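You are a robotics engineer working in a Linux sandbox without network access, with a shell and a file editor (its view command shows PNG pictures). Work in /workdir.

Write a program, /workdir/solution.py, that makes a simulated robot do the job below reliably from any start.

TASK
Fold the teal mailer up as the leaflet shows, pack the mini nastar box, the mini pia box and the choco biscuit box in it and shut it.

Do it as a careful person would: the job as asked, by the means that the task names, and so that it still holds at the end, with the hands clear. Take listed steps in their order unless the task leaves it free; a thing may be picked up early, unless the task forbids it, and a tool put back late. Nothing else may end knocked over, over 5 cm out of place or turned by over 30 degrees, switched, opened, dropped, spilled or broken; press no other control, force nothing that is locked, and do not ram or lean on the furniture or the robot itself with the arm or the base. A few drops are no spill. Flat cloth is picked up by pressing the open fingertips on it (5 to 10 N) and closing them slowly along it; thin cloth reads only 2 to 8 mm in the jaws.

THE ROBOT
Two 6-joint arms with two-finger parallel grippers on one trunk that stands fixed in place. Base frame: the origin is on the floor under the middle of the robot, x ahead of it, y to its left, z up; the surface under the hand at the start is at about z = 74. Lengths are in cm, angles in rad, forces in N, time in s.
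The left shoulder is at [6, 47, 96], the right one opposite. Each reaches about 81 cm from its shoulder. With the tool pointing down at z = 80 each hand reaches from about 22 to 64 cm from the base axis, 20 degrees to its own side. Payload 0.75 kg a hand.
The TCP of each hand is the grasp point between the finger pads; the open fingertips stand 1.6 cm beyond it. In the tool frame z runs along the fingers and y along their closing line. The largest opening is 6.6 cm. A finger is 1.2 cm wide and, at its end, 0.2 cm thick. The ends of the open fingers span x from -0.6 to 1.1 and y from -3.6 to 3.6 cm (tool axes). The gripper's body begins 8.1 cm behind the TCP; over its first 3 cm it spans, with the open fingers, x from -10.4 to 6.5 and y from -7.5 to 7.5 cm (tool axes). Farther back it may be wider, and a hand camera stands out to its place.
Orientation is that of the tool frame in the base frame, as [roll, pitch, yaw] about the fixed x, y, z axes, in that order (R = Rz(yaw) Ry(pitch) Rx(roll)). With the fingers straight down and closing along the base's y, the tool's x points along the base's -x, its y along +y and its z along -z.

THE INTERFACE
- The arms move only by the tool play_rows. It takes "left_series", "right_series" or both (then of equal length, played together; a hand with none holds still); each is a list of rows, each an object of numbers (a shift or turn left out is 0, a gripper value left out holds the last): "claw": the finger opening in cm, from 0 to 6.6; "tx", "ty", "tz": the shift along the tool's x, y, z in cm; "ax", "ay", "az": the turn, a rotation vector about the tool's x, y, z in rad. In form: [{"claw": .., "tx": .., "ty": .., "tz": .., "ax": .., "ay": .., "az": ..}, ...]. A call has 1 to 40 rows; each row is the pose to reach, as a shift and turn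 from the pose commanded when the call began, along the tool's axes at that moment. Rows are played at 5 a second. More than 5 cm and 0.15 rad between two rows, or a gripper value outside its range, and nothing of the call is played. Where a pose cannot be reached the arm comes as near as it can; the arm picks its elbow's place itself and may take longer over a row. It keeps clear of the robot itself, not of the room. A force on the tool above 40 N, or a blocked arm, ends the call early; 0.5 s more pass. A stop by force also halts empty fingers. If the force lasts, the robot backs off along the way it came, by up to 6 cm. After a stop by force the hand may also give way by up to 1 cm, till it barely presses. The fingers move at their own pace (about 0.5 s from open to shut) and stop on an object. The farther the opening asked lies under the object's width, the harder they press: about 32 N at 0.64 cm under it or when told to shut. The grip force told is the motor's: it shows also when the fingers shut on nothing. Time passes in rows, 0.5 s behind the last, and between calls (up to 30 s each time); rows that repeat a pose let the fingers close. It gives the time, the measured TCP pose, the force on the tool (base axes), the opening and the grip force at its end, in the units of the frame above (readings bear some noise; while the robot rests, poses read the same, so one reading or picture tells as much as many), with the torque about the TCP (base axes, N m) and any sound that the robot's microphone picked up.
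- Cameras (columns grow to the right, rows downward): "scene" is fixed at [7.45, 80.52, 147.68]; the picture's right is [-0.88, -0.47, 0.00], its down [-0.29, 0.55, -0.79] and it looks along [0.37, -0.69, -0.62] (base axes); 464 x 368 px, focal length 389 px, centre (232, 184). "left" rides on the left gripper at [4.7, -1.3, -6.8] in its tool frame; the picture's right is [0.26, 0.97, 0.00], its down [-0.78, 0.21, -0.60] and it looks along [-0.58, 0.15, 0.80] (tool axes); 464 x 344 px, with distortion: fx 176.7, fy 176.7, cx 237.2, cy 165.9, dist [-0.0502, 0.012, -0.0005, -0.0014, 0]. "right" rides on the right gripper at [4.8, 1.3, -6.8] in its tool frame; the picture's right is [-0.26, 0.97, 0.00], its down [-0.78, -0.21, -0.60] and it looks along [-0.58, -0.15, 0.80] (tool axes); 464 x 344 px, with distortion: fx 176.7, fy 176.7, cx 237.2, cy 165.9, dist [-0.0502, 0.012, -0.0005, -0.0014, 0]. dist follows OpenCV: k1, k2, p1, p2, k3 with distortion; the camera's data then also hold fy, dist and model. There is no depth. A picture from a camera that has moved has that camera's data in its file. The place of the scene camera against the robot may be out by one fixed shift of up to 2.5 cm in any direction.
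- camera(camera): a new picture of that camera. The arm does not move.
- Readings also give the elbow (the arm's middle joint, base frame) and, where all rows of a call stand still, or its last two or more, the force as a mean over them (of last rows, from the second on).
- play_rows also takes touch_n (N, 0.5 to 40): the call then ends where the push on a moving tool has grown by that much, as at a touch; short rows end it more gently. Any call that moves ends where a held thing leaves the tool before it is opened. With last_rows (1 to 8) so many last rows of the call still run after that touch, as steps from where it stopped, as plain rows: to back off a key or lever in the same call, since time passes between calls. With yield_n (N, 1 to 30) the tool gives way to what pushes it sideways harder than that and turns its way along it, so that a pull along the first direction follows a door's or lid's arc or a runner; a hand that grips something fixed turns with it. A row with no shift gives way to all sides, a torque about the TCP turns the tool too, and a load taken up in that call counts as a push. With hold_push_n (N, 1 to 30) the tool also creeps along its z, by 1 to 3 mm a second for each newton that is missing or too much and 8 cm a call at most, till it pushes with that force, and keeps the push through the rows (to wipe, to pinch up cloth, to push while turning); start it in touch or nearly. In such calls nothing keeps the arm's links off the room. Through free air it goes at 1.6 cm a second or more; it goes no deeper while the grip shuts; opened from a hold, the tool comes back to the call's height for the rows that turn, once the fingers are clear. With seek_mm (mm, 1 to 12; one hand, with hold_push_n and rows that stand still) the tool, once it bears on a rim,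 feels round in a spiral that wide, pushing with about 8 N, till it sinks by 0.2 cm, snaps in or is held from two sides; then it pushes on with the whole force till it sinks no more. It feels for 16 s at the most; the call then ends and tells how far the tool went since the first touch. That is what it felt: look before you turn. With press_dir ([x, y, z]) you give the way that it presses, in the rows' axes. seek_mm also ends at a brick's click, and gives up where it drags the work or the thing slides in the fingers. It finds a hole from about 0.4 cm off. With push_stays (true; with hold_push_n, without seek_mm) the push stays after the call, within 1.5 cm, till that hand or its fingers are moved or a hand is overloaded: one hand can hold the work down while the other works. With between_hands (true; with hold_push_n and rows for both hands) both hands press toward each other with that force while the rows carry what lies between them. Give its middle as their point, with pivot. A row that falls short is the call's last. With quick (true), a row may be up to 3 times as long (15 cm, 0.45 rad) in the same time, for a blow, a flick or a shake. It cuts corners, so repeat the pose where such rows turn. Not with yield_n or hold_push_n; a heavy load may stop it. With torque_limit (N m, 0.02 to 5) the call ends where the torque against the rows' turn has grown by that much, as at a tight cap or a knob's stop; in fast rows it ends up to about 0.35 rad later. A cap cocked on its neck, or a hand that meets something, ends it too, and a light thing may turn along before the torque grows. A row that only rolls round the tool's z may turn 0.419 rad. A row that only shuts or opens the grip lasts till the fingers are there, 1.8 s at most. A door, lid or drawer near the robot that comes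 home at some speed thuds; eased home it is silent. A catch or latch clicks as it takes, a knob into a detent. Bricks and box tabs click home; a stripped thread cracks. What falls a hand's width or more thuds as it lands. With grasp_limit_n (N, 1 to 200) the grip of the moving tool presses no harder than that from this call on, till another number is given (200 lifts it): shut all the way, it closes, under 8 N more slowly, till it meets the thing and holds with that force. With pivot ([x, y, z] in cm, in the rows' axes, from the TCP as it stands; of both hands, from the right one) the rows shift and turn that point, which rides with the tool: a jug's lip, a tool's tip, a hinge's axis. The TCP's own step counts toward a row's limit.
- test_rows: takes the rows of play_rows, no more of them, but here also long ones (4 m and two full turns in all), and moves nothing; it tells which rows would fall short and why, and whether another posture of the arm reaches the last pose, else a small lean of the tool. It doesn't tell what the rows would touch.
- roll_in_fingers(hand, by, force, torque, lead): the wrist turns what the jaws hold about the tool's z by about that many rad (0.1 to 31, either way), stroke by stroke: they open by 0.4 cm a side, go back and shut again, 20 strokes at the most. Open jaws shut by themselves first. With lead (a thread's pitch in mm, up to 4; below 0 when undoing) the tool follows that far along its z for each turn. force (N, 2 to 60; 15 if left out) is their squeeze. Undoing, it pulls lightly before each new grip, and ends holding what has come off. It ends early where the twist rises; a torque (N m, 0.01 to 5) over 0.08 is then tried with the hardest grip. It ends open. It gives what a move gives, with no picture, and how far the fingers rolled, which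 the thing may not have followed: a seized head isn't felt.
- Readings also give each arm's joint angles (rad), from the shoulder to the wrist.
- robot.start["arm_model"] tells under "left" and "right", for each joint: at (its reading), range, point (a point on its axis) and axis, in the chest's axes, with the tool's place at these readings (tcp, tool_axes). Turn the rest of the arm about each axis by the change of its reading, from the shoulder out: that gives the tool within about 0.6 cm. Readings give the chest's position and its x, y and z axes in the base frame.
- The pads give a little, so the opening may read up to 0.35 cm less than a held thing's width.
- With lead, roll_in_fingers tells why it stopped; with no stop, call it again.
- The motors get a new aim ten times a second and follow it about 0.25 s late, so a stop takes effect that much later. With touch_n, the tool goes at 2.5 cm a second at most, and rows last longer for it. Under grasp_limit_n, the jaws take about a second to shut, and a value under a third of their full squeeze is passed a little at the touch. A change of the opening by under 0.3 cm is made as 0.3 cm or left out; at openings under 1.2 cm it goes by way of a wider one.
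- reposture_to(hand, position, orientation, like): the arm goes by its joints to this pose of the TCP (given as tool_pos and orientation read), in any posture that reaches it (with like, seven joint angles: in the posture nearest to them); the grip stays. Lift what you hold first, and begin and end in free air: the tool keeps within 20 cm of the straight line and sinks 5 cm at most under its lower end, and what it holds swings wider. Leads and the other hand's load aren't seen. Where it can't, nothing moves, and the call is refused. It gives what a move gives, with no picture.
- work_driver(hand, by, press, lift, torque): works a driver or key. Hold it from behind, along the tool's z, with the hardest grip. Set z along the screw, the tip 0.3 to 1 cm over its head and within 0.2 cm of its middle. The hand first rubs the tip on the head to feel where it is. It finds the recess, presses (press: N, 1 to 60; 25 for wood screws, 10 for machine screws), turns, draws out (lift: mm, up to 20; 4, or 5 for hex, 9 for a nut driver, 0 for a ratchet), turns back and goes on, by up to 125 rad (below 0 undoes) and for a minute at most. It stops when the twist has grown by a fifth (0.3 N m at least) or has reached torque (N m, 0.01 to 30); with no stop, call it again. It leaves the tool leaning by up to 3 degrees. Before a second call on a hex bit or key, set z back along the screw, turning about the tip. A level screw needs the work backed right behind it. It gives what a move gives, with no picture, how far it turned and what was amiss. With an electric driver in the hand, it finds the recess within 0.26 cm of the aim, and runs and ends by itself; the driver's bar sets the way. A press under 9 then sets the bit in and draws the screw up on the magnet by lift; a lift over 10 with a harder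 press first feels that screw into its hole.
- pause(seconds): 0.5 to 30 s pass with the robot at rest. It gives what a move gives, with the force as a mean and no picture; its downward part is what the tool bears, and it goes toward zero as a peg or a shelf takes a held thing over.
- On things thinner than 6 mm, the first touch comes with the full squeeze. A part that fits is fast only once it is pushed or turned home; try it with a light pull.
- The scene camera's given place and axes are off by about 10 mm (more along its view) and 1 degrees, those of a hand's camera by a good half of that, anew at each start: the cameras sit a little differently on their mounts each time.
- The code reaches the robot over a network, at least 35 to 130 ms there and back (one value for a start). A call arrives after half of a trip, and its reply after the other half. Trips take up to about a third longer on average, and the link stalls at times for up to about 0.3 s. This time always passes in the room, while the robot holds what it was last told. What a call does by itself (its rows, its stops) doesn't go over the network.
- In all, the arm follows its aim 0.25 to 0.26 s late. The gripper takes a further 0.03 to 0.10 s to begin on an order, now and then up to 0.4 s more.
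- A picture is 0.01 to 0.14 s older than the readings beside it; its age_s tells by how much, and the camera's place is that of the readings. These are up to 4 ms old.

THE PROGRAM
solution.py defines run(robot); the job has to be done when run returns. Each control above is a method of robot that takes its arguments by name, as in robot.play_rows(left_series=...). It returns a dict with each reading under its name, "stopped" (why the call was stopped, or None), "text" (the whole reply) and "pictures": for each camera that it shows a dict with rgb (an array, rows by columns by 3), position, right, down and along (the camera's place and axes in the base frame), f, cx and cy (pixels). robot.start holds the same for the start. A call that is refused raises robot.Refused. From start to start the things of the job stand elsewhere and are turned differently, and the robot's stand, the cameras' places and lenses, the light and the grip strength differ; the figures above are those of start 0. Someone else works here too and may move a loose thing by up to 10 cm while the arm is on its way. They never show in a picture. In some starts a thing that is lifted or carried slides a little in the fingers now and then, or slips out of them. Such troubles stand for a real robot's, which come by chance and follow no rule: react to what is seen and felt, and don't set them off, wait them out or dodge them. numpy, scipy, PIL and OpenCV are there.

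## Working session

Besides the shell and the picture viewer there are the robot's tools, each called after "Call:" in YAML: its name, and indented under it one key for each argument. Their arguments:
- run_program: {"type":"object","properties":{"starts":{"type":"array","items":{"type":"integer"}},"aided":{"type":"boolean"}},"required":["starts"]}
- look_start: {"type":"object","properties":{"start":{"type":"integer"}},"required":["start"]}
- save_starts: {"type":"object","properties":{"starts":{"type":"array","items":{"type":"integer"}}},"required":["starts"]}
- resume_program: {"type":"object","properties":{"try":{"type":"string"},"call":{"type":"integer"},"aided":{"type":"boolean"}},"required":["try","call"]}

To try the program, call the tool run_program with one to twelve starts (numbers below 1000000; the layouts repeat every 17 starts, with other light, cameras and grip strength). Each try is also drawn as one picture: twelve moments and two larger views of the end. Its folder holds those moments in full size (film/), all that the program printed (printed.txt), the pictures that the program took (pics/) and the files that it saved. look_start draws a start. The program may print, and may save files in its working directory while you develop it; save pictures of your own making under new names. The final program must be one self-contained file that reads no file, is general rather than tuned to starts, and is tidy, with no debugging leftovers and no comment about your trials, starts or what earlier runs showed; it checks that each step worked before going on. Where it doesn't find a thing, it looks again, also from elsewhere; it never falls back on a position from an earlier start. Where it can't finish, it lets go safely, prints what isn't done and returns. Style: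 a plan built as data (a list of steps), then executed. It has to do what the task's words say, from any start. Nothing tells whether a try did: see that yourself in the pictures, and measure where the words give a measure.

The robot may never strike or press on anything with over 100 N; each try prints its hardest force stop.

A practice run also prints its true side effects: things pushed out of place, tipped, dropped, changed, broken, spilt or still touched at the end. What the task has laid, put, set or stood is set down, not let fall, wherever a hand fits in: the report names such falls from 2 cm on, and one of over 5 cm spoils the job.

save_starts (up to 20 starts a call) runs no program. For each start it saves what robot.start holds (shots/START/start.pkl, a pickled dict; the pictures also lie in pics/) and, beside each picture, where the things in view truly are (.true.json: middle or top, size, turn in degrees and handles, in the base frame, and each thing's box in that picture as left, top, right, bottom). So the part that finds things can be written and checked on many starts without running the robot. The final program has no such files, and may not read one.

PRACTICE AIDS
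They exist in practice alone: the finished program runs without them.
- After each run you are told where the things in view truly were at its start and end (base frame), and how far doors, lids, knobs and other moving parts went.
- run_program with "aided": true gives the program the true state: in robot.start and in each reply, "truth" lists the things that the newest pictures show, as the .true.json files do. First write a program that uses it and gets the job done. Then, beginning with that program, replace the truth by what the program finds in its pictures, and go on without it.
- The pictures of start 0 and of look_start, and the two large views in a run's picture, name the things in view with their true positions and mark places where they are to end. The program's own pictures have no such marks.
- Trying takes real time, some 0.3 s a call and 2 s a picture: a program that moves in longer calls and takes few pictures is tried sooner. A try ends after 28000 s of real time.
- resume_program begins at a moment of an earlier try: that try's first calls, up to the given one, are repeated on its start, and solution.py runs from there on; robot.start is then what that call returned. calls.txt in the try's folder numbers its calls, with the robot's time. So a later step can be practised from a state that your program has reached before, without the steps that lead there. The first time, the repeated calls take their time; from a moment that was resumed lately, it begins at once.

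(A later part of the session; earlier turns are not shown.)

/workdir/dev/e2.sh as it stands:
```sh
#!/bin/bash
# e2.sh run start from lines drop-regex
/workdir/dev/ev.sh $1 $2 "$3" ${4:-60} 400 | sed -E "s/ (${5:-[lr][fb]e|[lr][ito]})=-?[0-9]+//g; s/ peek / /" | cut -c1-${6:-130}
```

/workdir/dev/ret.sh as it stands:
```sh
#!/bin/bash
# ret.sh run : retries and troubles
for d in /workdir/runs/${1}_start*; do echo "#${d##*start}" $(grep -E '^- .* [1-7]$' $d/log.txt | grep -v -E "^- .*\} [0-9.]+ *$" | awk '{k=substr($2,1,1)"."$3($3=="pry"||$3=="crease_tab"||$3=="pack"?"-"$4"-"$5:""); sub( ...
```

```bash
cd /workdir; cat src/handle.py src/plan.py
```

```text
BLANK_PLACES = [(37.3, y, yaw) for y in (-1, -3, -5, -7, -9, -11) for yaw in (-90, -95)]
BOX_PLACES = [(37.3, -1, -90), (36.5, -2, -90), (35.7, -2.5, -90), (35, -3, -90)]
ROOM = [mirrored([(31, -15), (31, 16)]), mirrored([(20, 16), (20, 31)])]     # the hands come low within this
ELBOW_ROOM = [mirrored([(44, 0), (44, 9), (36, 11), (30, 14), (12, 14.5)])]     # and the arms within this
FLAT_SPOTS = [(0, 0), (0, 25)] + mirrored([(20, 0), (13, 0), (6, -9), (6, 8.5), (10.6, 8.5), (10.5, 17), (5, 17)])
FINGERS = [rectangle(4, 9.6)]
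GRIP_HEIGHT = 0.85


class Handling:
    """The moves that shift the blank and carry the goods."""

    def choose_workplaces(self):
        """The handiest places clear of the leaflet: for the flat blank, and for the box once its long walls stand."""
        obstacles = grown(self.bench.fixtures & (MAP_X > 40), 1.5)

        def best(poses, outlines):
            return np.array(min(poses, key=lambda pose: (footprint(outlines, [pose]) & obstacles).sum()), float)

        return best(BLANK_PLACES, BLANK), best(BOX_PLACES, ELBOW_ROOM)

    @property
    def workplace(self):
        return self.workplaces[int(min(self.box.angles['front'], self.box.angles['back']) > 70)]

    def route(self):
        """Poses through which the blank gets to the workplace, clear of the leaflet and of as many goods as may be."""
        start, obstacles, goods = self.box.pose, grown(self.bench.fixtures & (MAP_X > 40), 1.5), grown(self.bench.goods(), 1.5)
        way = self.workplace - start
        way[2] = wrap(way[2])

        def bent(dx, dy):
            return [start + f * way + np.sin(np.pi * f) * np.array([dx, dy, 0]) for f in np.linspace(0, 1, 11)]

        def cost(bend):
            swept = footprint(BLANK, bent(*bend))
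            return 50 * (swept & obstacles).sum() + (swept & goods).sum() + 8 * np.hypot(*bend)

        return bent(*min(product((0, -3, 3), (0, -4, 4, -8, 8)), key=cost))

    def room(self):
        """The cells where no good may lie."""
        return footprint(ROOM, self.workplaces) | grown(footprint(BLANK, self.route()), 2)

    def in_the_way(self):
        room = self.room()
        return [name for name, place in self.bench.places.items()
                if place is None or (footprint([rectangle(*GOODS[name])], [place]) & room).any()]

    def has_room(self):
        return not self.in_the_way()

    def lies_square(self, slack=1.0):
        return (np.abs(wrap(self.box.pose - self.workplace)) < slack * np.array([0.8, 1.1, 2.6])).all()

    def is_flat(self):
        return all(abs(angle) < 8 for angle in self.box.angles.values())

    def drag_spots(self, hand):
        """Where a hand may press on the mailer to slide it."""
        if self.is_flat():
            return [(u, v, CARD + 0.25) for u, v in FLAT_SPOTS]
        if self.is_locked(hand):
            return [(SIDE[hand] * 8.3, -1.2, WALL_H + 0.5)] if self.box.angles['lid'] < 5 else []
        return [(SIDE[hand] * 14.5, 0, CARD + 0.25)] if self.box.angles[hand + ' outer'] < 10 else []

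    def drag(self):
        """Press on the mailer with both hands and slide it along its route, as far as they reach."""
        poses, flat = np.array(self.route()), self.is_flat()

        def on(hand, spot, pose):
            frame = Mailer(*Mailer(*pose).world(spot)[:2], MIDDLE.pose[2] if flat else pose[2], self.box.z)
            return frame.side_aim(hand, (0, 0, spot[2]), 0, 60, 90, 0, centred=True)

        def options(hand):
            for spot in self.drag_spots(hand):
                aims = [on(hand, spot, pose) for pose in poses]
                within = [self.rig.arms[hand].can(aim.but(9 * UP), aim, margin=1 + self.extra) for aim in aims]
                yield spot, np.array([aim.p for aim in aims]), np.array(within)

        def merit(pair):
            (_, left, left_can), (_, right, right_can) = pair
            count = np.cumprod(left_can & right_can & (left[:, 1] - right[:, 1] > 13)).sum()
            return count, min(np.linalg.norm(left[0] - right[0]), 30) - 0.1 * (left[:, 0] + right[:, 0]).max()

        pair = max(product(*map(options, HANDS)), key=merit, default=None)
        count = merit(pair)[0] if pair else 0
        if count < 3:
            raise Trouble('the hands cannot slide the mailer')
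        spots, before = {hand: option[0] for hand, option in zip(HANDS, pair)}, self.box.pose.copy()
        dev.log('   drag', spots, count, poses[count - 1])  #DEV
        for hand in HANDS:
            self.park(hand)
        self.inspect('right', shift=0.2)
        if np.abs(self.box.pose - before).max() > 2:
            return
        for hand in HANDS:
            self.press(hand, on(hand, spots[hand], poses[0]), 11)
        length = max(np.linalg.norm(np.diff(path[:count], axis=0), axis=1).sum() for _, path, _ in pair)
        way = [lookup(dict(enumerate(poses)), k) for k in np.linspace(0, count - 1, int(length / 0.7) + 4)]
        aims = {hand: [on(hand, spots[hand], pose) for pose in way + way[-1:] * 2] for hand in HANDS}
        self.rig.together({hand: [b.but(push=4 * unit(b.p - a.p + 1e-6 * UP) * [1, 1, 0] - 11 * UP) for a, b in zip(course, course[1:])]
                           for hand, course in aims.items()})
        self.box.pose = np.array([*way[-1][:2], wrap(way[-1][2])])
        for hand in HANDS:
            self.leave(hand, up=8)
            self.park(hand)
        self.inspect('right', shift=1.5)

    def grip_at(self, place, height, lean, claw=0.0):
        """The aim that has a good at this place between the fingers, the tool leaning along the good."""
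        return Mailer(*place, self.box.z).aim((0, 0, height), heading(0, 90 - lean), (0, 1, 0), claw, (1, 0, 0), centred=True)

    def hands_for(self, place):
        return HANDS if place[1] > self.workplace[1] else HANDS[::-1]

    def grips(self, hand, place):
        """The ways (turned place, lean) in which the hand can take a good there, the most upright first."""
        for lean, turn in product((0, -6, 6, -12, 12, -24), (0, 180)):
            aim = self.grip_at(np.add(place, (0, 0, turn)), GRIP_HEIGHT, lean)
            if self.rig.arms[hand].can(aim.but(8 * UP), aim, margin=1.5 + self.extra):
                yield np.add(place, (0, 0, turn)), lean

    def is_handy(self, place):
        """Whether a good at this place can be taken with the tool upright."""
        return any(lean == 0 for _, lean in islice(self.grips(self.hands_for(place)[0], place), 1))

    def sight(self, name, hand):
        """Look for a good with a hand's camera. Returns how far from its expected place it lies."""
        view, before = self.picture(hand), self.bench.places[name]
        self.belief.place(view)
        place = self.bench.places[name] = self.bench.find(name, [view], near=before)
        dev.good(self, name, place)  #DEV
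        if dev.DRY: place = self.bench.places[name] = before  #DEV
        return np.full(3, np.inf) if place is None else wrap(place - before, 180)

    def locate(self, name):
        """Look at a good from above; if it is not there, look for it all over the table. Returns the hand above it."""
        for _ in range(3):
            place = self.bench.places[name]
            if place is not None:
                hand = self.hands_for(place)[0]
                aims = [self.grip_at(place, GRIP_HEIGHT, lean, OPEN).but(11 * UP) for place, lean in islice(self.grips(hand, place), 1)]
                self.rig.swing(hand, aims[0] if aims else self.overlook(hand, place))
                if np.hypot(*self.sight(name, hand)[:2]) < 2:
                    return hand
            if self.bench.places[name] is None:
                views = self.tour(MIDDLE, SURVEY[:2] + SURVEY[-1:])
                for view in views:
                    self.belief.place(view)
                self.bench.places[name] = self.bench.find(name, views)
        raise Trouble(f'the {name} was not found')

    def fingertips_on(self, hand, place, height, claw):
        """An aim for pressing on a spot, the fingers side by side as the robot sees them, leaning as need be."""
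        for lean, turn in product((0, 12, 24, 36), (0, 180)):
            toward = unit([*(self.rig.arms[hand].points[1][:2] - place[:2]), 0])
            if place[0] < 30:
                toward = np.array([1.0, 0, 0])
            aim = Mailer(0, 0, 0, self.box.z).aim((*place[:2], height), UP * cosd(lean) + toward * sind(lean),
                                                  np.cross(toward, UP), claw, toward * cosd(turn), centred=True)
            if self.rig.arms[hand].can(aim.but(6 * UP), aim, margin=1.5 + self.extra):
                return aim
        raise Trouble(f'the {hand} hand cannot reach {place[:2].round()}')

    def overlook(self, hand, place):
        return self.fingertips_on(hand, place, GOOD_HEIGHT + 8, OPEN)

    def is_free(self, name, hand, place):
        """Whether the fingers can get round a good at that place."""
        others = self.bench.goods(but=name) | footprint(BLANK[:1] if self.locked else BLANK, [self.box.pose]) * bool(self.locked)
        return not (footprint(FINGERS, [place]) & others).any() and any(self.grips(hand, place))

    def slide(self, hand, name):
        """Press on a good that cannot be taken where it lies, and slide it to where it can."""
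        place, outline = self.bench.places[name], [rectangle(*GOODS[name])]
        obstacles = self.bench.goods(but=name) | footprint(BLANK[:1] if self.locked else BLANK, [self.box.pose])
        obstacles = grown(obstacles, 0.7) | self.bench.fixtures & (MAP_X > 40)
        shifts = [length * heading(azimuth, 0) for length in (3, 5, 8, 12) for azimuth in range(0, 360, 30)]
        shifts.sort(key=lambda d: (footprint(outline, [place + d * f for f in (0.5, 1)]) & obstacles).sum() // 4)
        shift = next((d for d in shifts if all(self.is_free(name, hand, place + d * f) for f in (0.7, 1))), None)
        if shift is None:
            raise Trouble(f'the {name} cannot be taken')
        aim = self.fingertips_on(hand, place, GOOD_HEIGHT, 3)
        self.reach(hand, aim.but(0.6 * UP), up=6)
        self.rig.touch_down(hand, 1.6)
        self.rig.go(hand, self.rig.arms[hand].aim.but(shift, push=3 * unit(shift) - 6 * UP), step=0.8)
        self.leave(hand, up=6)
        self.bench.places[name] = place + shift

    def carry(self, name, course, most_lean):
        """Take a good and set it down at the end of the course, a list of (place, height of the fingertips).

        course is a function of the hand that gives such lists, the best first."""
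        hand = self.locate(name)
        for _ in range(3):
            if not self.is_free(name, hand, self.bench.places[name]):
                self.slide(hand, name)
                hand = self.locate(name)
        rig, arm = self.rig, self.rig.arms[hand]
        grips = [(place, lean) for place, lean in self.grips(hand, self.bench.places[name]) if abs(lean) <= most_lean]
        for stations, (place, lean), turn in ((c, g, t) for c in course(hand) for g in grips for t in (0, 180)):
            first = self.grip_at(place, GRIP_HEIGHT, lean)
            aims = [self.grip_at(np.add(station, (0, 0, turn)), height, lean) for station, height in stations]
            if abs(wrap(stations[0][0][2] + turn - place[2])) < 135 and arm.can(first.but(3 * UP), *aims, margin=1.5):
                break
        else:
            raise Trouble(f'there is no way to carry the {name}')
        dev.log('   carry', hand, place, lean, stations[-1], turn)  #DEV
        self.reach(hand, first.but(2.5 * UP, claw=OPEN), up=5)
        rig.trim(hand)
        error = self.sight(name, hand)
        if (np.abs(error) > (1.3, 1.3, 12)).any():
            self.leave(hand, up=8)
            raise Trouble(f'the {name} has been moved')
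        rig.go(hand, arm.aim.but([*error[:2], -0.7]), arm.aim.but([*error[:2], -2.5]), step=0.6)
        rig.grip(hand, 0, limit=GOOD_GRIP, rest=6)
        width = arm.width
        dev.log('   width', width)  #DEV
        held = abs(width - GOODS[name][1] + 0.2) < 0.5
        if dev.DRY: held, width = True, 4.8  #DEV
        try:
            rig.loaded = True
            held = held and rig.go(hand, first.but(3 * UP), *aims[:-1], step=2)
            if held:
                rig.trim(hand)
                held = rig.go(hand, arm.aim.but(aims[-1].p - aims[-2].p), step=0.8, rest=2)
        except Trouble:
            high = max(aim.p[2] for aim in aims) * UP
            rig.go(hand, *[aim.but(high - aim.p * UP, claw=0) for aim in (arm.aim, first)], first)
            raise
        finally:
            rig.loaded = False
        rig.grip(hand, width + 0.6 if held else OPEN, limit=GOOD_GRIP)
        self.bench.places[name] = np.array(stations[-1][0] if held else [*arm.aim.p[:2], place[2]])
        self.leave(hand, up=max(0, self.box.z + 10.3 - arm.aim.p[2]))
        rig.grip(hand, OPEN, rest=0)
        if not held:
            raise Trouble(f'the {name} has slipped')
        return hand

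    def put_aside(self, name):
        """Carry a good to the nearest free place from which it is easily taken."""
        def course(hand):
            here, spots = self.bench.places[name], []
            taken = np.float32(self.room() | self.bench.fixtures | self.bench.unseen | grown(self.bench.goods(but=name), 2))
            near = np.hypot(*(np.array([MAP_X, MAP_Y]).T - self.rig.arms[hand].points[1][:2]).T) < 56
            for yaw in range(0, 180, 30):
                covered = cv2.filter2D(taken, -1, stencil([rectangle(*np.add(GOODS[name], 2.4))], yaw, 8))
                free = (covered < 0.5) & near & (MAP_X % 2 == 0) & (MAP_Y % 2 == 0) & (MAP_X > 27)
                spots += [np.array([x, y, yaw]) for x, y in zip(MAP_X[free], MAP_Y[free])]
            spots.sort(key=lambda spot: np.hypot(*(spot - here)[:2]) + abs(wrap(spot[2] - here[2], 180)) / 30)
            return ([(spot, GRIP_HEIGHT + 3), (spot, GRIP_HEIGHT + 0.1)] for spot in spots[:60] if self.is_handy(spot))

        self.retire(OTHER[self.hands_for(self.bench.places[name])[0]])
        hand = self.carry(name, course, 24)
        self.locate(name)
        self.retire(hand)

    def clear_away(self):
        """Put aside the goods that are in the way, the farthest first."""
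        for name in GOODS:
            if self.bench.places[name] is None:
                self.retire(self.locate(name))
        for name in sorted(self.in_the_way(), key=lambda name: -self.bench.places[name][0]):
            self.put_aside(name)

    def pack(self, name):
        """Lay a good in the box, on those that are in it."""
        box, level = self.box, CARD + GOOD_HEIGHT * len(self.packed)

        def course(hand):
            return [[(np.array([*box.world((SIDE[hand] * u, 0, 0))[:2], box.pose[2]]), height) for u, height in
                     ((23, 4), (17, 10.3), (0, 10.3), (0, max(2.45, level + GRIP_HEIGHT + 0.2)))]]

        if self.extra and self.look_inside('right', name, level):
            return
        if self.bench.places[name] is not None and not self.is_handy(self.bench.places[name]):
            self.put_aside(name)
            for hand in HANDS:
                self.park(hand)
        self.look_inside(self.carry(name, course, 12), name, level)

    def look_inside(self, hand, name, level):
        """Look into the box from above, and note the good as packed if it lies there."""
        box = self.box
        self.rig.swing(hand, box.side_aim(hand, (SIDE[hand] * 2.5, -1, 12), 0, 78, 90, OPEN, centred=True))
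        view = self.picture(hand)
        self.belief.doubt(0.7, 2)
        self.belief.absorb(view)
        place = self.bench.find(name, [view], level, near=box.pose, radius=4)
        dev.good(self, name, place)  #DEV
        if dev.DRY: place = box.pose  #DEV
        if place is not None and (np.abs(box.local([*place[:2], 0])[:2]) < (5, 3.5)).all():
            self.packed.append(name)
            self.bench.places[name] = None
        self.park(hand)
        self.inspect(hand)
        return name in self.packed

    def is_packed(self, name):
        return name in self.packed


# The plan. Poses are (fingertips in the mailer's frame for the right hand, azimuth, elevation, roll).
MIDDLE = Mailer(36, 0, -90)
PARK = ((21, -3, 15), 0, 38, 0)
SURVEY = [((30, 8, 22), 0, 88, 150), ((8, 6, 14), 0, 85, 150), ((10, 2, 10), 0, 45, 90), ((16, -2, 9), 10, 30, 0),
          ((14, 2, 12), 5, 50, -45), ((6, -2, 16), 0, 88, 0), ((22, 6, 22), 0, 88, 0), ((36, -4, 22), 0, 90, 0)]
CLOSE_SURVEY = [((14, 0, 9), 0, 25, -30), ((10, -3, 9), 0, 82, 0), ((10, 0, 9), 0, 80, 150), ((12, 0, 8), 0, 40, 90), PARK]
TRIES = 8
GOOD_GRIP = 8

# hand: the one that works; move: a method and its values; goal: ranges of fold angles, or a method that tells;
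# hold: how the other hand holds the mailer meanwhile.
Step = namedtuple('Step', 'hand move goal hold', defaults=(None, None))
BY_FRONT, BY_SIDE, ON_SIDE = ('pinch_front',), ('pinch_side',), ('hold_side',)
BY_END = ('hold', -14.5, 0.8, 0, 28, 53)
DRAG = Step(None, ('drag',), ('lies_square',))
BRING_BACK = Step(None, ('drag',), ('lies_square', 2))
MAKE_ROOM = Step(None, ('clear_away',), ('has_room',))
PRY_FRONT = Step('right', ('pry', 'front', (2.2, -12.2), (0, -1), (1, 0), 1, {'front': 88}, 3.8), {'front': (35, 110)},
                 ('hold', 0.5, 2.5, 14, 25, 47, 90, OPEN, (0, -5)))


def tab(hand, kind, least, hold):
    return f'fold the {hand} {kind} in', [Step(hand, ('crease_tab', kind, 158), {f'{hand} {kind}': (least, 125)}, hold)]


def side_wall(hand):
    s, outer, top, inner = SIDE[hand], hand + ' outer', hand + ' top', hand + ' inner'
    return f'roll the {hand} side wall over the ears', [
        Step(hand, ('pry', inner, (s * END_U, -2), (s, 0), (0, -1), 1, {top: 14, inner: 46}, 2.2),
             [{part: (10, 120)} for part in (top, inner)], BY_FRONT),
        Step(hand, ('raise_side',), {outer: (38, 100)}, BY_FRONT),
        Step(hand, ('roll_side',), ('is_locked', hand), BY_FRONT)]


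PLAN = [
    ('find the things', [Step(None, ('survey',))]),
    ('make room', [MAKE_ROOM]),
    ('lay the blank square and measure it', [DRAG, Step(None, ('calibrate',))]),
    ('keep the room free', [MAKE_ROOM]),
    ('raise the front wall', [PRY_FRONT]),
    ('stand the back wall up', [
        Step('right', ('pry', 'right back ear', (12.86, 8.6), (1, 0), (0, -1), 1, {'right back ear': 48}, 2.5),
             [{'right back ear': (15, 70)}, {'back': (15, 110)}], ('hold', -3, 8.3, 5, 25, 52, 90, OPEN, (5, 0))),
        Step('right', ('raise_back', 84), {'back': (34, 110), 'right back ear': (-70, 11)},
             ('hold', -4.5, -1.7, 0, 22, 80, 180, 0)),
        Step('right', ('crease_back', 156, -68), {'back': (82, 110)}, BY_END)]),
    ('stand the front wall up', [PRY_FRONT, Step('right', ('swing_front', 151), {'front': (82, 110)}, BY_END)]),
    ('bring the box within easy reach', [BRING_BACK]),
    *[tab(hand, kind, 86, BY_FRONT) for hand in HANDS[::-1] for kind in ('back ear', 'front ear')],
    *[side_wall(hand) for hand in HANDS],
    *[(f'pack the {name}', [BRING_BACK, Step(None, ('pack', name), ('is_packed', name))]) for name in GOODS],
    ('fold the tuck flap', [Step('right', ('crease_flap', 140), {'flap': (70, 110)}, BY_SIDE)]),
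    *[tab(hand, 'wing', 92, BY_SIDE) for hand in HANDS[::-1]],
    ('shut the lid', [
        Step('right', ('crease_flap', 140), {'flap': (70, 110), 'lid': (-60, 38)}, ON_SIDE),
        Step('right', ('tip_lid', 58), {'flap': (70, 110), 'lid': (12, 38)}, ON_SIDE),
        Step('right', ('tuck',), [{'flap': (85, 140), 'lid': (62, 100)}, {'flap': (98, 140), 'lid': (46, 100)}]),
        Step('right', ('press_lid',), {'lid': (87, 100)})]),
]
```

```bash
cd /workdir; cat src/job.py; ./dev/ret.sh 058
```

```text
class Job(Folding, Handling):
    """Carries the plan out."""

    def __init__(self, robot):
        dev.JOB = self  #DEV
        self.robot, self.rig = robot, Rig(robot)
        self.box = self.belief = self.bench = self.workplaces = self.holding = None
        self.locked, self.packed, self.extra = set(), [], 0
        self.outcome, self.otherwise = {}, []       # fold angles that a move should leave, and that it may leave

    # Looking

    def picture(self, camera):
        reply = self.robot.camera(camera=camera)
        dev.seen(camera, reply)  #DEV
        hand = camera if camera in HANDS else None
        return View(reply['pictures'][camera], hand, self.rig.arms.get(hand))

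    def tour(self, frame, poses):
        """Pictures of both hands from these poses, and one of the scene camera."""
        views = []
        for hand in HANDS:
            for (u, v, w), *grip in poses:
                aim = frame.side_aim(hand, (SIDE[hand] * u, v, w), *grip, OPEN, centred=True)
                if self.rig.arms[hand].can(aim):
                    self.rig.swing(hand, aim)
                    views.append(self.picture(hand))
                else: dev.log('   skipped', hand, u, v, w)  #DEV
        return views + [self.picture('scene')]

    def survey(self):
        """Find the blank, the goods and the free table, and calibrate arms and cameras on the blank."""
        views = [self.picture(camera) for camera in ('scene', *HANDS)]
        for hand in HANDS:
            self.retire(hand)
        views += self.tour(MIDDLE, SURVEY)
        evidence = np.mean([view.top_down(view.card, TABLE) for view in views if view.p[2] > TABLE + 20], axis=0)
        self.box = Mailer(*best_place(evidence, BLANK, range(-180, 180, 4), 32)[1:])
        self.belief = Belief(self.rig.arms, self.box)
        used = [self.belief.absorb(view) for view in views]
        dev.report(self, used)  #DEV
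        if sum(used) < len(views) / 2:
            raise Trouble('the flat mailer was not found')
        for view in views:
            self.belief.place(view)
        self.bench = Bench(views, self.box)
        self.workplaces = self.choose_workplaces()
        dev.log('   workplace', *self.workplaces, self.bench.places)  #DEV

    def calibrate(self):
        """Look at the blank once more where it is to be folded, and feel its height with both hands."""
        before, views = self.box.pose.copy(), self.tour(self.box, CLOSE_SURVEY)
        used = [self.belief.absorb(view) for view in views]
        dev.report(self, used)  #DEV
        for name, place in self.bench.places.items():
            found = self.bench.find(name, views)
            self.bench.places[name] = place if found is None else found
        for hand in HANDS:
            self.hold(hand, SIDE[hand] * 11, 0, 0, 9, 89, 0, 3)
            self.belief.touch(hand, CARD)
            self.leave(hand)
            self.park(hand)
        self.inspect('right')
        if np.hypot(*(self.box.pose - before)[:2]) > 2:
            raise Trouble('the blank has been moved')

    def outlooks(self, hand):
        """Pictures for finding the mailer: from where the hands are, then from above with both hands free."""
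        yield from map(self.picture, (hand, 'scene', OTHER[hand]))
        self.recover()
        for hand in HANDS:
            self.retire(hand)
            yield self.picture(hand)
        yield self.picture('scene')
        for hand in HANDS:
            self.park(hand)
            yield self.picture(hand)

    def inspect(self, hand, earlier=None, shift=0.7):
        """See where the mailer lies now, and the angles of the folds that have been worked on since earlier."""
        box, belief = self.box, self.belief
        if dev.DRY: return self.note_locks()  #DEV
        moved = [name for name in HINGED if earlier and box.angles[name] != earlier[name] and name not in self.locked]
        belief.doubt(shift, 3 * shift)
        for name in HINGED:
            raised = any(abs(box.angles[hinge]) > 4 for hinge in lineage(name))
            belief.loosen(name, 1 if name in self.locked else 3 if raised or name in moved else 0.3)
        views = []
        for view in self.outlooks(hand):
            views.append(view)
            if belief.absorb(view, moved, 0.6) or belief.search(view, moved) or belief.absorb(view, moved):
                break
            dev.log('   no fit', view.hand, belief.debug)  #DEV
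        else:
            raise Trouble('the mailer was not found again')
        if moved:
            view = views[0] if len(views) <= 3 else views[-1]
            belief.place(view)
            belief.scan(view, moved, [earlier, *self.otherwise])
            belief.absorb(view)
        self.note_locks()
        dev.report(self)  #DEV

    def note_locks(self):
        """A side wall that stays rolled has locked with its ears; both of them hold the long walls upright."""
        angles = self.box.angles
        for side in HANDS:
            if angles[side + ' outer'] > 78 and angles[side + ' top'] + angles[side + ' inner'] > 158:
                self.locked |= {f'{side} {part}' for part in ('outer', 'top', 'inner', 'front ear', 'back ear')}
        if all(map(self.is_locked, HANDS)):
            self.locked |= {'front', 'back'}
        angles.update(dict.fromkeys(self.locked, 90))

    # Working

    def park(self, hand):
        """Bring a hand beside the mailer, from where its camera sees all of it."""
        (u, v, w), *grip = PARK
        frame = self.box if self.bench and (self.lies_square(5) or not self.is_flat()) else MIDDLE
        aim = frame.side_aim(hand, (SIDE[hand] * u, v, w), *grip, OPEN, centred=True)
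        if self.rig.arms[hand].can(aim):
            self.rig.swing(hand, aim)
        else:
            self.retire(hand)

    def retire(self, hand):
        (u, v, w), *grip = SURVEY[-1]
        self.rig.swing(hand, MIDDLE.side_aim(hand, (SIDE[hand] * u, v, w), *grip, OPEN, centred=True))

    def change_hold(self, wanted):
        """Have the named hand hold the mailer in the named way, or neither."""
        if wanted == self.holding:
            return
        if self.holding:
            hand, self.holding = self.holding[0], None
            self.let_go(hand)
            self.park(hand)
            self.inspect(hand)
        if wanted:
            self.holding = hand, way, *values = wanted
            before = self.box.pose.copy()
            getattr(self, way)(hand, *values)
            self.inspect(OTHER[hand])
            if not self.holding or np.hypot(*(self.box.pose - before)[:2]) > 2.5:
                raise Trouble('the mailer has got away from the holding hand')

    def recover(self):
        """After a move that broke off: let go, draw both hands back and park them."""
        holder, self.holding = self.holding and self.holding[0], None
        for hand in sorted(HANDS, key=lambda hand: hand == holder):
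            arm = self.rig.arms[hand]
            for move in (lambda: self.rig.go(hand, arm.aim.but(claw=max(arm.width, 3), push=(0, 0, 0)), grasp_limit_n=200),
                         lambda: self.leave(hand, back=6, up=1),
                         lambda: self.leave(hand, up=max(0, TABLE + 14 - arm.aim.p[2])),
                         lambda: self.park(hand)):
                try:
                    move()
                except Trouble as trouble:
                    print(f'While drawing back, {trouble}.')

    def reached(self, goal):
        if isinstance(goal, list):
            return any(map(self.reached, goal))
        if isinstance(goal, dict):
            return all(low <= self.box.angles[name] <= high for name, (low, high) in goal.items())
        return getattr(self, goal[0])(*goal[1:])

    def attempt(self, step):
        """Make the step's move and look at what has come of it. Returns whether the move ran through."""
        move, *values = step.move
        dev.log('-', step.hand, *step.move, self.extra or '')  #DEV
        self.outcome, self.otherwise, earlier, ran = {}, [], None, True
        try:
            self.change_hold(step.hold and (OTHER[step.hand], *step.hold))
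            if step.hand is None:
                getattr(self, move)(*values)
                return True
            earlier = dict(self.box.angles)
            getattr(self, move)(step.hand, *values)
            self.park(step.hand)
        except Trouble as trouble:
            print(f'In the move {move}, {trouble}.')
            dev.log('   RECOVER', trouble)  #DEV
            if isinstance(trouble, Cramped) and step.hand:
                self.workplace[0] += 0.8
            self.recover()
            ran = False
        if self.bench:
            self.box.angles.update(self.outcome)
            self.inspect(step.hand or 'right', earlier, 0.7 if ran else 1.5)
        return ran

    def work_through(self, steps):
        """Go on from the last step whose goal is reached, until that is the last of them."""
        tries, ran = Counter(), {}
        while True:
            done = [i for i, step in enumerate(steps) if (self.reached(step.goal) if step.goal else ran.get(i))]
            index = max(done, default=-1) + 1
            if index == len(steps):
                return
            if tries[index] == TRIES:
                raise Trouble(f'it did not work in {TRIES} tries')
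            self.extra = min(tries[index], 3)
            if steps[index].hand and not self.lies_square(3 - 0.6 * self.extra) and all(map(self.drag_spots, HANDS)):
                self.attempt(DRAG)
            tries[index] += 1
            ran[index] = self.attempt(steps[index])


def run(robot):
    job = Job(robot)
    for index, (task, steps) in enumerate(PLAN):
        if dev.skip(job, task): continue  #DEV
        try:
            job.work_through(steps)
        except Trouble as trouble:
            print(f'Could not {task}: {trouble}. Not done:', '; '.join(task for task, _ in PLAN[index:]))
            dev.log('TROUBLE', trouble)  #DEV
            job.recover()
            break
        except Exception: dev.save(); raise  #DEV
    else:
        print('The mailer is folded, packed and shut.')
    dev.finish(job)  #DEV
#34 N.drag:1 nofit:0 drags:2
#43 N.drag:2 r.tip_lid:1 nofit:0 drags:3
#44 N.drag:2 l.raise_side:7 nofit:0 drags:3
 ["left hand out of reach, approached as far as the arm can: row 7 (row 7: the arm can't take that pose from this posture; short by 0.7 cm and 0.035 rad)"]
 RECOVER a hand fell short
#46 N.drag:1 nofit:0 drags:2
#48 N.drag:3 r.tip_lid:1 N.clear_away:1 nofit:0 drags:4
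 RECOVER the choco biscuit box has been moved
#49 N.drag:1 r.tip_lid:1 nofit:0 drags:2
#50 N.clear_away:7 nofit:0 drags:0
 RECOVER the right hand cannot reach [ 61. -22. 86.]
#53 N.drag:1 nofit:0 drags:3
```

```bash
cd /workdir; cat src/vision.py src/track.py
```

```text
# Seeing. The outline of the folded panels is laid over a picture and drawn to the edges of the teal card in it.
NAMES = list(PANELS)
HINGED = NAMES[1:]
STEP, LINE, SHADE = range(3)     # teal against something else; a thin brown cut edge; one teal against another
CELL = 0.5
MAP_X, MAP_Y = np.meshgrid(np.arange(8, 84, CELL), np.arange(-68, 68, CELL), indexing='ij')


def outline_samples(step=0.45):
    """Points along the outline of every panel: panel, place in the blank, outward normal, whether the edge is cut."""
    rows = []
    for index, (name, (parent, _, _, outline)) in enumerate(PANELS.items()):
        corners = np.array(outline, float)
        joined = [np.float32(o) for n, (p, _, _, o) in PANELS.items() if p == name or n == parent]
        for a, b in zip(corners, np.roll(corners, -1, axis=0)):
            length, along = np.linalg.norm(b - a), unit(b - a)
            normal = np.array([along[1], -along[0]])
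            normal *= np.sign(normal @ (a - corners.mean(axis=0)))
            for t in np.linspace(0.25, length - 0.25, max(1, int(length / step))):
                point = a + t * along
                cut = all(cv2.pointPolygonTest(o, tuple(point + 0.15 * normal), False) < 0 for o in joined)
                notch = name == 'front' or name.endswith('inner')
                if not (cut and notch and min(abs(point)) < 1.3):
                    rows.append([index, *point, CARD / 2, *normal, 0, cut])
    rows = np.array(rows)
    return rows[:, 0].astype(int), rows[:, 1:4], rows[:, 4:7], rows[:, 7] > 0


def half_planes(outline):
    corners = np.array(outline, float)
    along = np.roll(corners, -1, axis=0) - corners
    normals = np.c_[along[:, 1], -along[:, 0]] / np.linalg.norm(along, axis=1)[:, None]
    normals *= np.sign(((corners - corners.mean(axis=0)) * normals).sum(axis=1))[:, None]
    return normals, (normals * corners).sum(axis=1)


EDGE_PANEL, EDGE_POINT, EDGE_NORMAL, EDGE_CUT = outline_samples()
BOUNDS = [half_planes(outline) for _, _, _, outline in PANELS.values()]


def lineage(name):
    return [name] + lineage(PANELS[name][0]) if PANELS[name][0] else []


MOVED_BY = np.array([[hinge in lineage(name) for hinge in HINGED] for name in NAMES])


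class Shape:
    """The panels of the mailer in the base frame."""

    def __init__(self, box):
        poses = [panel_pose(name, box.angles) for name in NAMES]
        self.R = np.array([box.R @ R for R, _ in poses])
        self.t = box.world([t for _, t in poses])
        self.axes = np.array([R @ PANELS[name][2] for name, R in zip(HINGED, self.R[1:])])
        self.pivots = np.array([R @ [*PANELS[name][1], CARD / 2] for name, R in zip(HINGED, self.R[1:])]) + self.t[1:]

    def first_hit(self, origin, rays, margin=0.0):
        """For each ray, the multiple of its length at which it meets a panel, and which one that is."""
        hits = np.full((len(NAMES), len(rays)), np.inf)
        for hit, R, t, (normals, limits) in zip(hits, self.R, self.t, BOUNDS):
            start, way = (origin - t) @ R, rays @ R
            depth = (CARD / 2 - start[2]) / np.where(np.abs(way[:, 2]) < 1e-9, 1e-9, way[:, 2])
            inside = ((start[:2] + depth[:, None] * way[:, :2]) @ normals.T < limits + margin).all(axis=1)
            hit[inside & (depth > 0)] = depth[inside & (depth > 0)]
        return hits.min(axis=0), hits.argmin(axis=0)


class View:
    """A picture, and where its camera is believed to have been."""

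    def __init__(self, picture, hand=None, arm=None):
        self.f = np.array([picture['f'], picture.get('fy', picture['f'])])
        self.centre = np.array([picture['cx'], picture['cy']])
        self.dist = np.array(picture.get('dist', np.zeros(5)), float)
        self.p = np.array(picture['position'], float)
        self.R = Rotation.from_matrix(np.column_stack([picture[k] for k in ('right', 'down', 'along')])).as_matrix()
        self.hand, self.q = hand, arm and arm.q
        p, R = arm.chain(arm.q)[:2] if arm else (np.zeros(3), np.eye(3))
        self.mount = R.T @ (self.p - p), R.T @ self.R
        self.rgb = cv2.GaussianBlur(np.float32(picture['rgb']), (0, 0), 0.6)
        red, green, blue = self.rgb.transpose(2, 0, 1)
        self.teal = (green - red) / (green + red + 16)
        self.size = np.array(red.shape[::-1])
        self.dark = self.rgb.max(axis=2) < 80
        self.card = np.float32(np.where(self.teal > 0.2, 1, np.where(self.dark, 0, -1)))

    def project(self, points):
        local = (points - self.p) @ self.R
        x, y = np.moveaxis(local[..., :2] / np.maximum(local[..., 2:], 0.01), -1, 0)
        k1, k2, p1, p2, k3 = self.dist
        r = np.minimum(x * x + y * y, 6)
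        gain = 1 + k1 * r + k2 * r ** 2 + k3 * r ** 3
        x, y = x * gain + 2 * p1 * x * y + p2 * (r + 2 * x * x), y * gain + p1 * (r + 2 * y * y) + 2 * p2 * x * y
        return np.stack([x, y], axis=-1) * self.f + self.centre

    def rays(self, pixels):
        matrix = np.array([[self.f[0], 0, self.centre[0]], [0, self.f[1], self.centre[1]], [0, 0, 1]])
        flat = cv2.undistortPoints(np.array(pixels, float).reshape(-1, 1, 2), matrix, self.dist)[:, 0]
        return np.c_[flat, np.ones(len(flat))] @ self.R.T

    def within(self, pixels, margin=4):
        return ((pixels > margin) & (pixels < self.size - 1 - margin)).all(axis=-1)

    def sample(self, image, pixels):
        return map_coordinates(image, [pixels[..., 1], pixels[..., 0]], order=1, mode='nearest')

    def top_down(self, image, z):
        """The image laid on the map of the table, at the height z; zero where the picture does not reach."""
        points = np.dstack([MAP_X, MAP_Y, np.full(MAP_X.shape, z)])
        pixels = np.float32(self.project(points))
        seen = self.within(pixels, 1) & ((points - self.p) @ self.R[:, 2] > 3)
        return cv2.remap(np.float32(image), pixels[..., 0], pixels[..., 1], cv2.INTER_LINEAR) * seen

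    def expected_edges(self, shape):
        """Where the panels end: samples, points, pixels, normals and kinds of edge."""
        R = shape.R[EDGE_PANEL]
        points = np.einsum('nij,nj->ni', R, EDGE_POINT) + shape.t[EDGE_PANEL]
        out, sight = np.einsum('nij,nj->ni', R, EDGE_NORMAL), self.p - points
        face = R[:, :, 2] * np.sign((R[:, :, 2] * sight).sum(axis=1))[:, None] * CARD / 2
        pixels = self.project(points + face)
        along = self.project(points + face + 0.05 * np.cross(R[:, :, 2], out)) - pixels
        normals = np.c_[along[:, 1], -along[:, 0]] / (np.linalg.norm(along, axis=1)[:, None] + 1e-9)
        normals *= np.sign(((self.project(points + face + 0.05 * out) - pixels) * normals).sum(axis=1))[:, None]
        band = ((self.project(points - face) - pixels) * normals).sum(axis=1)
        depth, panel = shape.first_hit(self.p, -sight - 0.1 * out)
        seen = (panel == EDGE_PANEL) | ((1 - depth) * np.linalg.norm(sight, axis=1) < 0.2)
        seen &= self.within(pixels) & (-sight @ self.R[:, 2] > 4) & (np.linalg.norm(along, axis=1) > 0.06)
        index = np.flatnonzero(seen)
        if not len(index):
            return index, points[index], pixels[index], normals[index], index
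        beyond = pixels[index] + normals[index] * (np.maximum(band[index], 0)[:, None] + 2.5)
        backed = np.isfinite(shape.first_hit(self.p, self.rays(beyond), 0.1)[0])
        wide = np.isfinite(shape.first_hit(self.p, self.rays(pixels[index] - 2.5 * normals[index]), 0.1)[0])
        brown = EDGE_CUT[index] & (band[index] > 0.7)
        kinds = np.where(~backed | brown & (band[index] >= 3), STEP, np.where(brown, LINE, SHADE))[wide]
        index = index[wide]
        lift = np.where(kinds == LINE, 0, np.where(EDGE_CUT[index] | (band[index] < 0), 1, -0.7))
        points = points[index] + lift[:, None] * face[index]
        return index, points, self.project(points), normals[index], kinds

    def find_edges(self, pixels, normals, kinds, reach):
        """How far along its normal each expected edge truly lies, in pixels; NaN where none is found."""
        steps = np.arange(-np.ceil(reach.max()) - 3, np.ceil(reach.max()) + 3.1, 0.5)
        lines = pixels[:, None] + normals[:, None] * steps[:, None]
        teal, red, green = (self.sample(image, lines) for image in (self.teal, self.rgb[..., 0], self.rgb[..., 1]))
        warm = red - green

        def at(values, shift):
            return values[:, 6 + shift:values.shape[1] - 6 + shift]

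        solid = (at(red, 5) > 70) | (at(warm, 4) > 0.12 * at(red, 4) + 2)
        step = (at(warm, 1) - at(warm, -1)) * ((at(teal, -5) > 0.18) & (at(teal, 4) < 0.1) & solid)
        ridge = np.minimum(at(red, 0) - at(red, -5), at(red, 0) - at(red, 5)) * (np.minimum(at(teal, -5), at(teal, 5)) > 0.15)
        ridge = (ridge > 6) * (at(red, 0) - (at(red, -3) + at(red, 3)) / 2)
        shade = 100 * np.abs(at(green, 2) - at(green, -2)) / (at(green, 2) + at(green, -2) + 30) - 1.5
        score = np.choose(kinds[:, None], [step, ridge, shade * (np.minimum(at(teal, -3), at(teal, 3)) > 0.18)])
        distance = np.abs(steps[6:-6]) / reach[:, None]
        best = (np.minimum(score, 12 + 0.2 * score) * (1.6 - distance) * (distance <= 1)).argmax(axis=1)
        rows, best = np.arange(len(best)), np.clip(best, 2, score.shape[1] - 3)
        best += np.argmax([score[rows, best + k] for k in (-1, 0, 1)], axis=0) - 1
        before, peak, after = (score[rows, best + k] for k in (-1, 0, 1))
        offsets = steps[6:-6][best] + np.clip(0.25 * (before - after) / np.minimum(before - 2 * peak + after, -1e-6), -0.3, 0.3)
        return np.where((peak > 3) & self.within(pixels + normals * offsets[:, None]), offsets, np.nan)

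    def gradients(self, points, normals):
        """Pixels that each point moves along its normal for a shift of 1 cm along x, y and z."""
        pixels = self.project(points)
        return np.stack([((self.project(points + 0.01 * e) - pixels) * normals).sum(axis=1) for e in np.eye(3)], axis=1) * 100


def stencil(outlines, yaw, radius):
    """The outlines, turned by yaw, drawn round the middle of a square of map cells."""
    half = int(radius / CELL)
    image = np.zeros((2 * half + 1, 2 * half + 1), np.float32)
    for outline in outlines:
        cells = np.array(outline) @ rot(UP * np.radians(yaw))[:2, :2].T / CELL + half
        cv2.fillConvexPoly(image, np.int32(16 * cells[:, ::-1]), 1, shift=4)
    return image


def best_place(evidence, outlines, yaws, radius):
    """Where on the map the outlines cover the most evidence: that amount in square cm, x, y and yaw."""
    found = []
    for yaw in yaws:
        score = cv2.filter2D(evidence, -1, stencil(outlines, yaw, radius), borderType=cv2.BORDER_CONSTANT)
        found.append((score.max() * CELL ** 2, MAP_X.flat[score.argmax()], MAP_Y.flat[score.argmax()], yaw))
    return max(found)


BLANK = [outline for _, _, _, outline in PANELS.values()]


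class Belief:
    """A Kalman filter over the mailer's place and folds, the arms' joint offsets and the cameras' mounts."""

    POSE, HEIGHT, FOLDS, SCENE, SIZE = slice(0, 3), 3, slice(4, 20), slice(44, 50), 50
    JOINT = {'left': slice(20, 26), 'right': slice(32, 38)}
    MOUNT = {'left': slice(26, 32), 'right': slice(38, 44)}
    WOBBLE = np.array([0.08] * 3 + [0.0045] * 3)

    def __init__(self, arms, box):
        self.arms, self.box = arms, box
        self.errors = np.zeros(self.SIZE - 20)
        arm = np.r_[np.radians([0.8, 0.8, 0.8, 2.5, 3, 4]), [0.7] * 3, [0.012] * 3]
        self.P = np.diag(np.r_[2.5, 2.5, 4, 0.7, [0.2] * 16, arm, arm, [1.5] * 3, [0.02] * 3] ** 2)

    @property
    def state(self):
        return np.r_[self.box.pose, self.box.z, [self.box.angles[name] for name in HINGED], self.errors]

    def adopt(self, x):
        self.box.pose, self.box.z, self.errors = x[self.POSE].copy(), x[self.HEIGHT], x[20:self.SIZE].copy()
        self.box.angles.update((name, min(angle, farthest(name))) for name, angle in zip(HINGED, x[self.FOLDS]))

    def commit(self, x, P):
        self.adopt(x)
        self.P = P
        for hand, arm in self.arms.items():
            arm.calibrate(x[self.JOINT[hand]])

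    def doubt(self, shift, turn):
        """The mailer may have been moved by about that much."""
        self.P[self.POSE, self.POSE] += np.diag([shift, shift, turn]) ** 2

    def loosen(self, name, degrees):
        """All that is known of a fold is its present value, give or take that much."""
        index = 4 + HINGED.index(name)
        self.P[index, :] = self.P[:, index] = 0
        self.P[index, index] = degrees ** 2

    def touch(self, hand, height):
        """The fingertips, pointing down, rest on something of this height."""
        p, _, axes, points = self.arms[hand].tip(self.arms[hand].q)
        J = np.zeros(self.SIZE)
        J[self.JOINT[hand]], J[self.HEIGHT] = np.cross(axes, p - points)[:, 2], -1
        error = self.box.z + height - p[2]
        dev.log('   touch error', hand, round(error, 2))  #DEV
        if abs(error) < 0.6:
            gain = self.P @ J / (J @ self.P @ J + 0.05 ** 2)
            self.commit(self.state + gain * error, self.P - np.outer(gain, J @ self.P))

    def place(self, view, x=None):
        """Put the view's camera where the state has it. Returns (index, axis, point) for all that turns or shifts it."""
        x = np.r_[self.state, np.zeros(6)] if x is None else x
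        if view.hand is None:
            block, p, R, turns = self.SCENE, np.zeros(3), np.eye(3), []
            pivot = view.mount[0]
        else:
            block = self.MOUNT[view.hand]
            p, R, axes, points = self.arms[view.hand].chain(view.q + x[self.JOINT[view.hand]])
            turns, pivot = list(zip(range(self.SIZE)[self.JOINT[view.hand]], axes, points)), p - 10 * R[:, 2]
        wobble = rot(x[-3:])
        view.p = pivot + x[-6:-3] + wobble @ (p + R @ (view.mount[0] + x[block][:3]) - pivot)
        view.R = wobble @ R @ rot(x[block][3:]) @ view.mount[1]
        for k in range(3):
            turns += [(block.start + k, R[:, k], None), (block.start + 3 + k, R[:, k], view.p),
                      (self.SIZE + k, np.eye(3)[k], None), (self.SIZE + 3 + k, np.eye(3)[k], pivot)]
        return turns

    def slopes(self, view, turns, shape, index, points, normals):
        """How the expected edges move in the picture with each part of the state."""
        G = view.gradients(points, normals)
        J = np.zeros((len(points), self.SIZE + 6))
        J[:, [0, 1, 3]] = G
        J[:, 2] = np.radians(np.cross(points - self.box.world([0, 0, 0]), G)[:, 2])
        J[:, self.FOLDS] = np.radians((np.cross(points[:, None] - shape.pivots, G[:, None]) * shape.axes).sum(axis=2))
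        J[:, self.FOLDS] *= MOVED_BY[EDGE_PANEL[index]]
        for column, axis, point in turns:
            J[:, column] = -(G if point is None else np.cross(points - point, G)) @ axis
        return J

    def fit(self, view, ignore=()):
        """Draw the state to the edges in the view. Returns it, its covariance and the share of edges that were found."""
        before = self.state
        prior, information = np.r_[before, np.zeros(6)], np.linalg.inv(block_diag(self.P, np.diag(self.WOBBLE ** 2)))
        x, spread, P, share = prior.copy(), np.linalg.inv(information), None, 0.0
        for stage in range(8):
            self.adopt(x)
            turns, shape = self.place(view, x), Shape(self.box)
            edges = view.expected_edges(shape)
            used = ~MOVED_BY[EDGE_PANEL[edges[0]]][:, [HINGED.index(name) for name in ignore]].any(axis=1)
            index, points, pixels, normals, kinds = (part[used & (edges[4] != SHADE)] for part in edges)
            if len(index) < 10:
                break
            J = self.slopes(view, turns, shape, index, points, normals)
            reach = np.clip(np.minimum(2.5 * np.sqrt((J @ spread * J).sum(axis=1)), 36) * 0.6 ** stage, 2, None)
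            offsets = view.find_edges(pixels, normals, kinds, reach)
            found = np.isfinite(offsets)
            J, offsets, scale = J[found], offsets[found], reach[found] / 4
            step = np.zeros(len(x))
            for attempt in range(4):
                weight = 1 / (scale ** 2 + (offsets - J @ step) ** 2 * (0.1 if attempt == 0 else 1)) / max(1, len(J) / 25)
                H = information + J.T @ (J * weight[:, None])
                step = np.linalg.solve(H, J.T @ (weight * offsets) + information @ (prior - x))
            x += step
            if reach.max() <= 2 and stage > 1:
                clear = view.sample(np.float32(view.dark), pixels + 4 * normals) < 0.5
                P, share = np.linalg.inv(H)[:-6, :-6], (np.abs(offsets - J @ step) < 1).sum() / max(clear.sum(), 30)
                self.debug = dict(n=len(index), clear=clear.sum(), found=found.sum(), rms=np.median(np.abs(offsets - J @ step)) if len(J) else 9, wobble=x[-6:], chi=(x - prior) @ information @ (x - prior))  #DEV
                break
        self.adopt(before)
        return x, P, share

    def absorb(self, view, ignore=(), least=0.4):
        """Learn from the view if enough of the mailer's edges are found in it."""
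        self.debug = {}  #DEV
        x, P, share = self.fit(view, ignore)
        self.debug['share'] = share  #DEV
        if share >= least:
            self.commit(x, P)
        self.place(view)
        return share >= least

    def search(self, view, ignore):
        """Look for the mailer in a wide circle round its last place."""
        self.place(view)
        shape, outlines, box = Shape(self.box), [], self.box
        for R, t, outline in zip(shape.R, shape.t, BLANK):
            corners = np.array(outline) @ R[:, :2].T + t
            drop = np.minimum((view.p[2] - box.z) / np.maximum(view.p[2] - corners[:, 2:], 0.1), 3)
            outlines.append(box.local(view.p + (corners - view.p) * drop)[:, :2])
        near = np.hypot(MAP_X - box.pose[0], MAP_Y - box.pose[1]) < 45
        area, *pose = best_place(view.top_down(view.card, box.z) * near, outlines, box.pose[2] + np.arange(-120, 121, 4), 45)
        before, P = box.pose, self.P.copy()
        box.pose = np.array(pose)
        self.doubt(2, 5)
        if area > 60 and self.absorb(view, ignore, 0.55):
            return True
        box.pose, self.P = before, P
        return False

    def agreement(self, view):
        """How well the mailer, as it is believed to be, explains the view."""
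        shape = Shape(self.box)
        index, _, pixels, normals, kinds = view.expected_edges(shape)
        score = 0.0
        if len(index):
            offsets = view.find_edges(pixels, normals, kinds, np.full(len(index), 3))
            found, clear = np.isfinite(offsets), view.sample(np.float32(view.dark), pixels + 4 * normals) < 0.5
            spots = pixels[found] + normals[found] * offsets[found, None]
            crowd = np.maximum(0, 1 - cdist(spots, spots) / 5).sum(axis=1)
            gain, loss = np.array([(1.5, 0.4), (1.5, 0.4), (1.0, 0.1)])[kinds].T
            score = gain[found] @ ((1 - offsets[found] ** 2 / 15) / crowd) - loss @ (~found & clear)
        mask = np.zeros(view.card.shape, np.uint8)
        for R, t, outline in zip(shape.R, shape.t, BLANK):
            cv2.fillConvexPoly(mask, np.int32(16 * view.project(np.array(outline) @ R[:, :2].T + t).clip(-2e3, 2e3)), 1, shift=4)
        return score + view.card[mask > 0].sum() * (np.linalg.norm(view.p - self.box.world([0, 0, 5])) / view.f[0]) ** 2

    def scan(self, view, names, guesses):
        """Find the angles of these folds, starting from the expected ones and from each of the other guesses."""
        expected, results = dict(self.box.angles), []

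        def rate(angles):
            self.box.angles.update(angles)
            return self.agreement(view) - sum(min(abs(angles[n] - expected[n]) / 4, 5) for n in names)

        for guess in [{}, *guesses][:1 if len(names) == 1 else None]:
            angles = {**expected, **{name: guess[name] for name in names if name in guess}}
            for name in names:
                known = [other[name] for other in (expected, *guesses) if name in other]
                values = np.arange(min(max(known) + 21, farthest(name)), min(known) - 22, -3.5)
                angles = max(({**angles, name: a} for a in values), key=rate)
            results.append(angles)
        self.box.angles.update(max(results, key=rate))
```

```bash
cd /workdir; grep -n -E '^- ' runs/058_start44/log.txt | cut -c1-150 | tail -22; cat dev/ev.sh; ./dev/e2.sh 058 44 'left pry' 40 '' 170
```

```text
72:- None drag 
90:- None drag 1
108:- None calibrate 
137:- right pry front (2.2, -12.2) (0, -1) (1, 0) 1 {'front': 88} 3.8 
151:- right pry right back ear (12.86, 8.6) (1, 0) (0, -1) 1 {'right back ear': 48} 2.5 
168:- right raise_back 84 
187:- right crease_back 156 -68 
210:- right swing_front 151 
224:- right crease_tab back ear 158 
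243:- right crease_tab front ear 158 
253:- left crease_tab back ear 158 
273:- left crease_tab front ear 158 
283:- left pry left inner (-23.92, -2) (-1, 0) (0, -1) 1 {'left top': 14, 'left inner': 46} 2.2 
299:- left raise_side 
315:- left raise_side 1
326:- None drag 2
349:- left raise_side 2
365:- left raise_side 3
376:- left raise_side 3
387:- left raise_side 3
398:- left raise_side 3
409:- left raise_side 3
#!/bin/bash
# ev.sh run start from-pattern [lines] : events
d=$(ls -d /workdir/runs/${1}_start${2}); grep -E -v '^[0-9]+ [lr] \[' $d/log.txt | sed -n "/${3:-.}/,\$p" | sed 's/  */ /g; s/\[ /[/g; s/np.[a-z0-9]*//g' | cut -c1-${5:-130} | head -${4:-80}
- left pry left inner (-23.92, -2) (-1, 0) (0, -1) 1 {'left top': 14, 'left inner': 46} 2.2 
 ["left hand out of reach, approached as far as the arm can: row 7 (row 7: the arm can't take that pose from this posture; short by 0.7 cm and 0.035 rad)"]
 RECOVER a hand fell short
 see 0.83 411 front=89 back=88 lid=-37 [37.6 -1.5 -94.6] [0.1 0.6 0.8] !lt=0 !li=0 !rfe=86
- left raise_side 
 see 0.83 412 front=89 back=88 lid=-37 [37.8 -1.5 -94.8] [0.1 0.6 1. ] !rfe=86
 see 0.86 393 front=88 back=87 lid=-37 [37.8 -1.5 -94.9] [0.1 0.6 0.8] !li=0 !rfe=86
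- left raise_side 1
 see 0.88 393 front=85 back=87 lid=-38 [37.8 -1.5 -94.9] [0.2 0.6 0.9] !front=89 !li=0 !rfe=86
- None drag 2
 see 0.82 393 front=85 back=86 lid=-36 [37.7 -1.6 -94.8] [0.1 0.5 1. ] !lt=0 !li=0 !rfe=86
 drag {'left': (-14.5, 0, 0.55), 'right': (14.5, 0, 0.55)} 11 [37.3 -1. -90. ]
 see 0.84 395 front=85 back=86 lid=-36 [37.7 -1.7 -94.8] [0.1 0.5 1. ] !lt=0 !li=0 !rfe=86
 see 0.72 393 front=86 back=86 lid=-36 [37.3 -1. -91.1] [0. 0.5 0.9] !lt=0 !li=0 !rfe=86
- left raise_side 2
 see 0.88 384 front=84 back=86 lid=-36 [36.9 -0.7 -90.8] [0.1 0.6 0.8] !front=90 !li=0 !rfe=86
 see 0.83 397 front=83 back=86 lid=-37 [36.9 -0.7 -91. ] [0.1 0.7 0.6] !front=90 !li=0 !rfe=86
- left raise_side 3
 see 0.82 398 front=83 back=86 lid=-37 [36.9 -0.7 -91.1] [0.1 0.7 0.7] !front=90 !li=0
- left raise_side 3
 see 0.82 398 front=83 back=86 lid=-36 [36.9 -0.7 -91.2] [0.1 0.6 0.6] !front=90 !li=0 !rfe=86
- left raise_side 3
 see 0.82 398 front=83 back=85 lid=-36 [36.9 -0.8 -91.2] [0.1 0.6 0.6] !front=90 !li=0
- left raise_side 3
 see 0.82 397 front=83 back=86 lid=-36 [36.9 -0.7 -91.2] [0.1 0.6 0.6] !front=90 !li=0
- left raise_side 3
 see 0.88 377 front=84 back=86 lid=-37 [36.9 -0.7 -91. ] [0.1 0.7 0.9] !front=90 !li=0
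TROUBLE it did not work in 8 tries
== end at 1042.6
```

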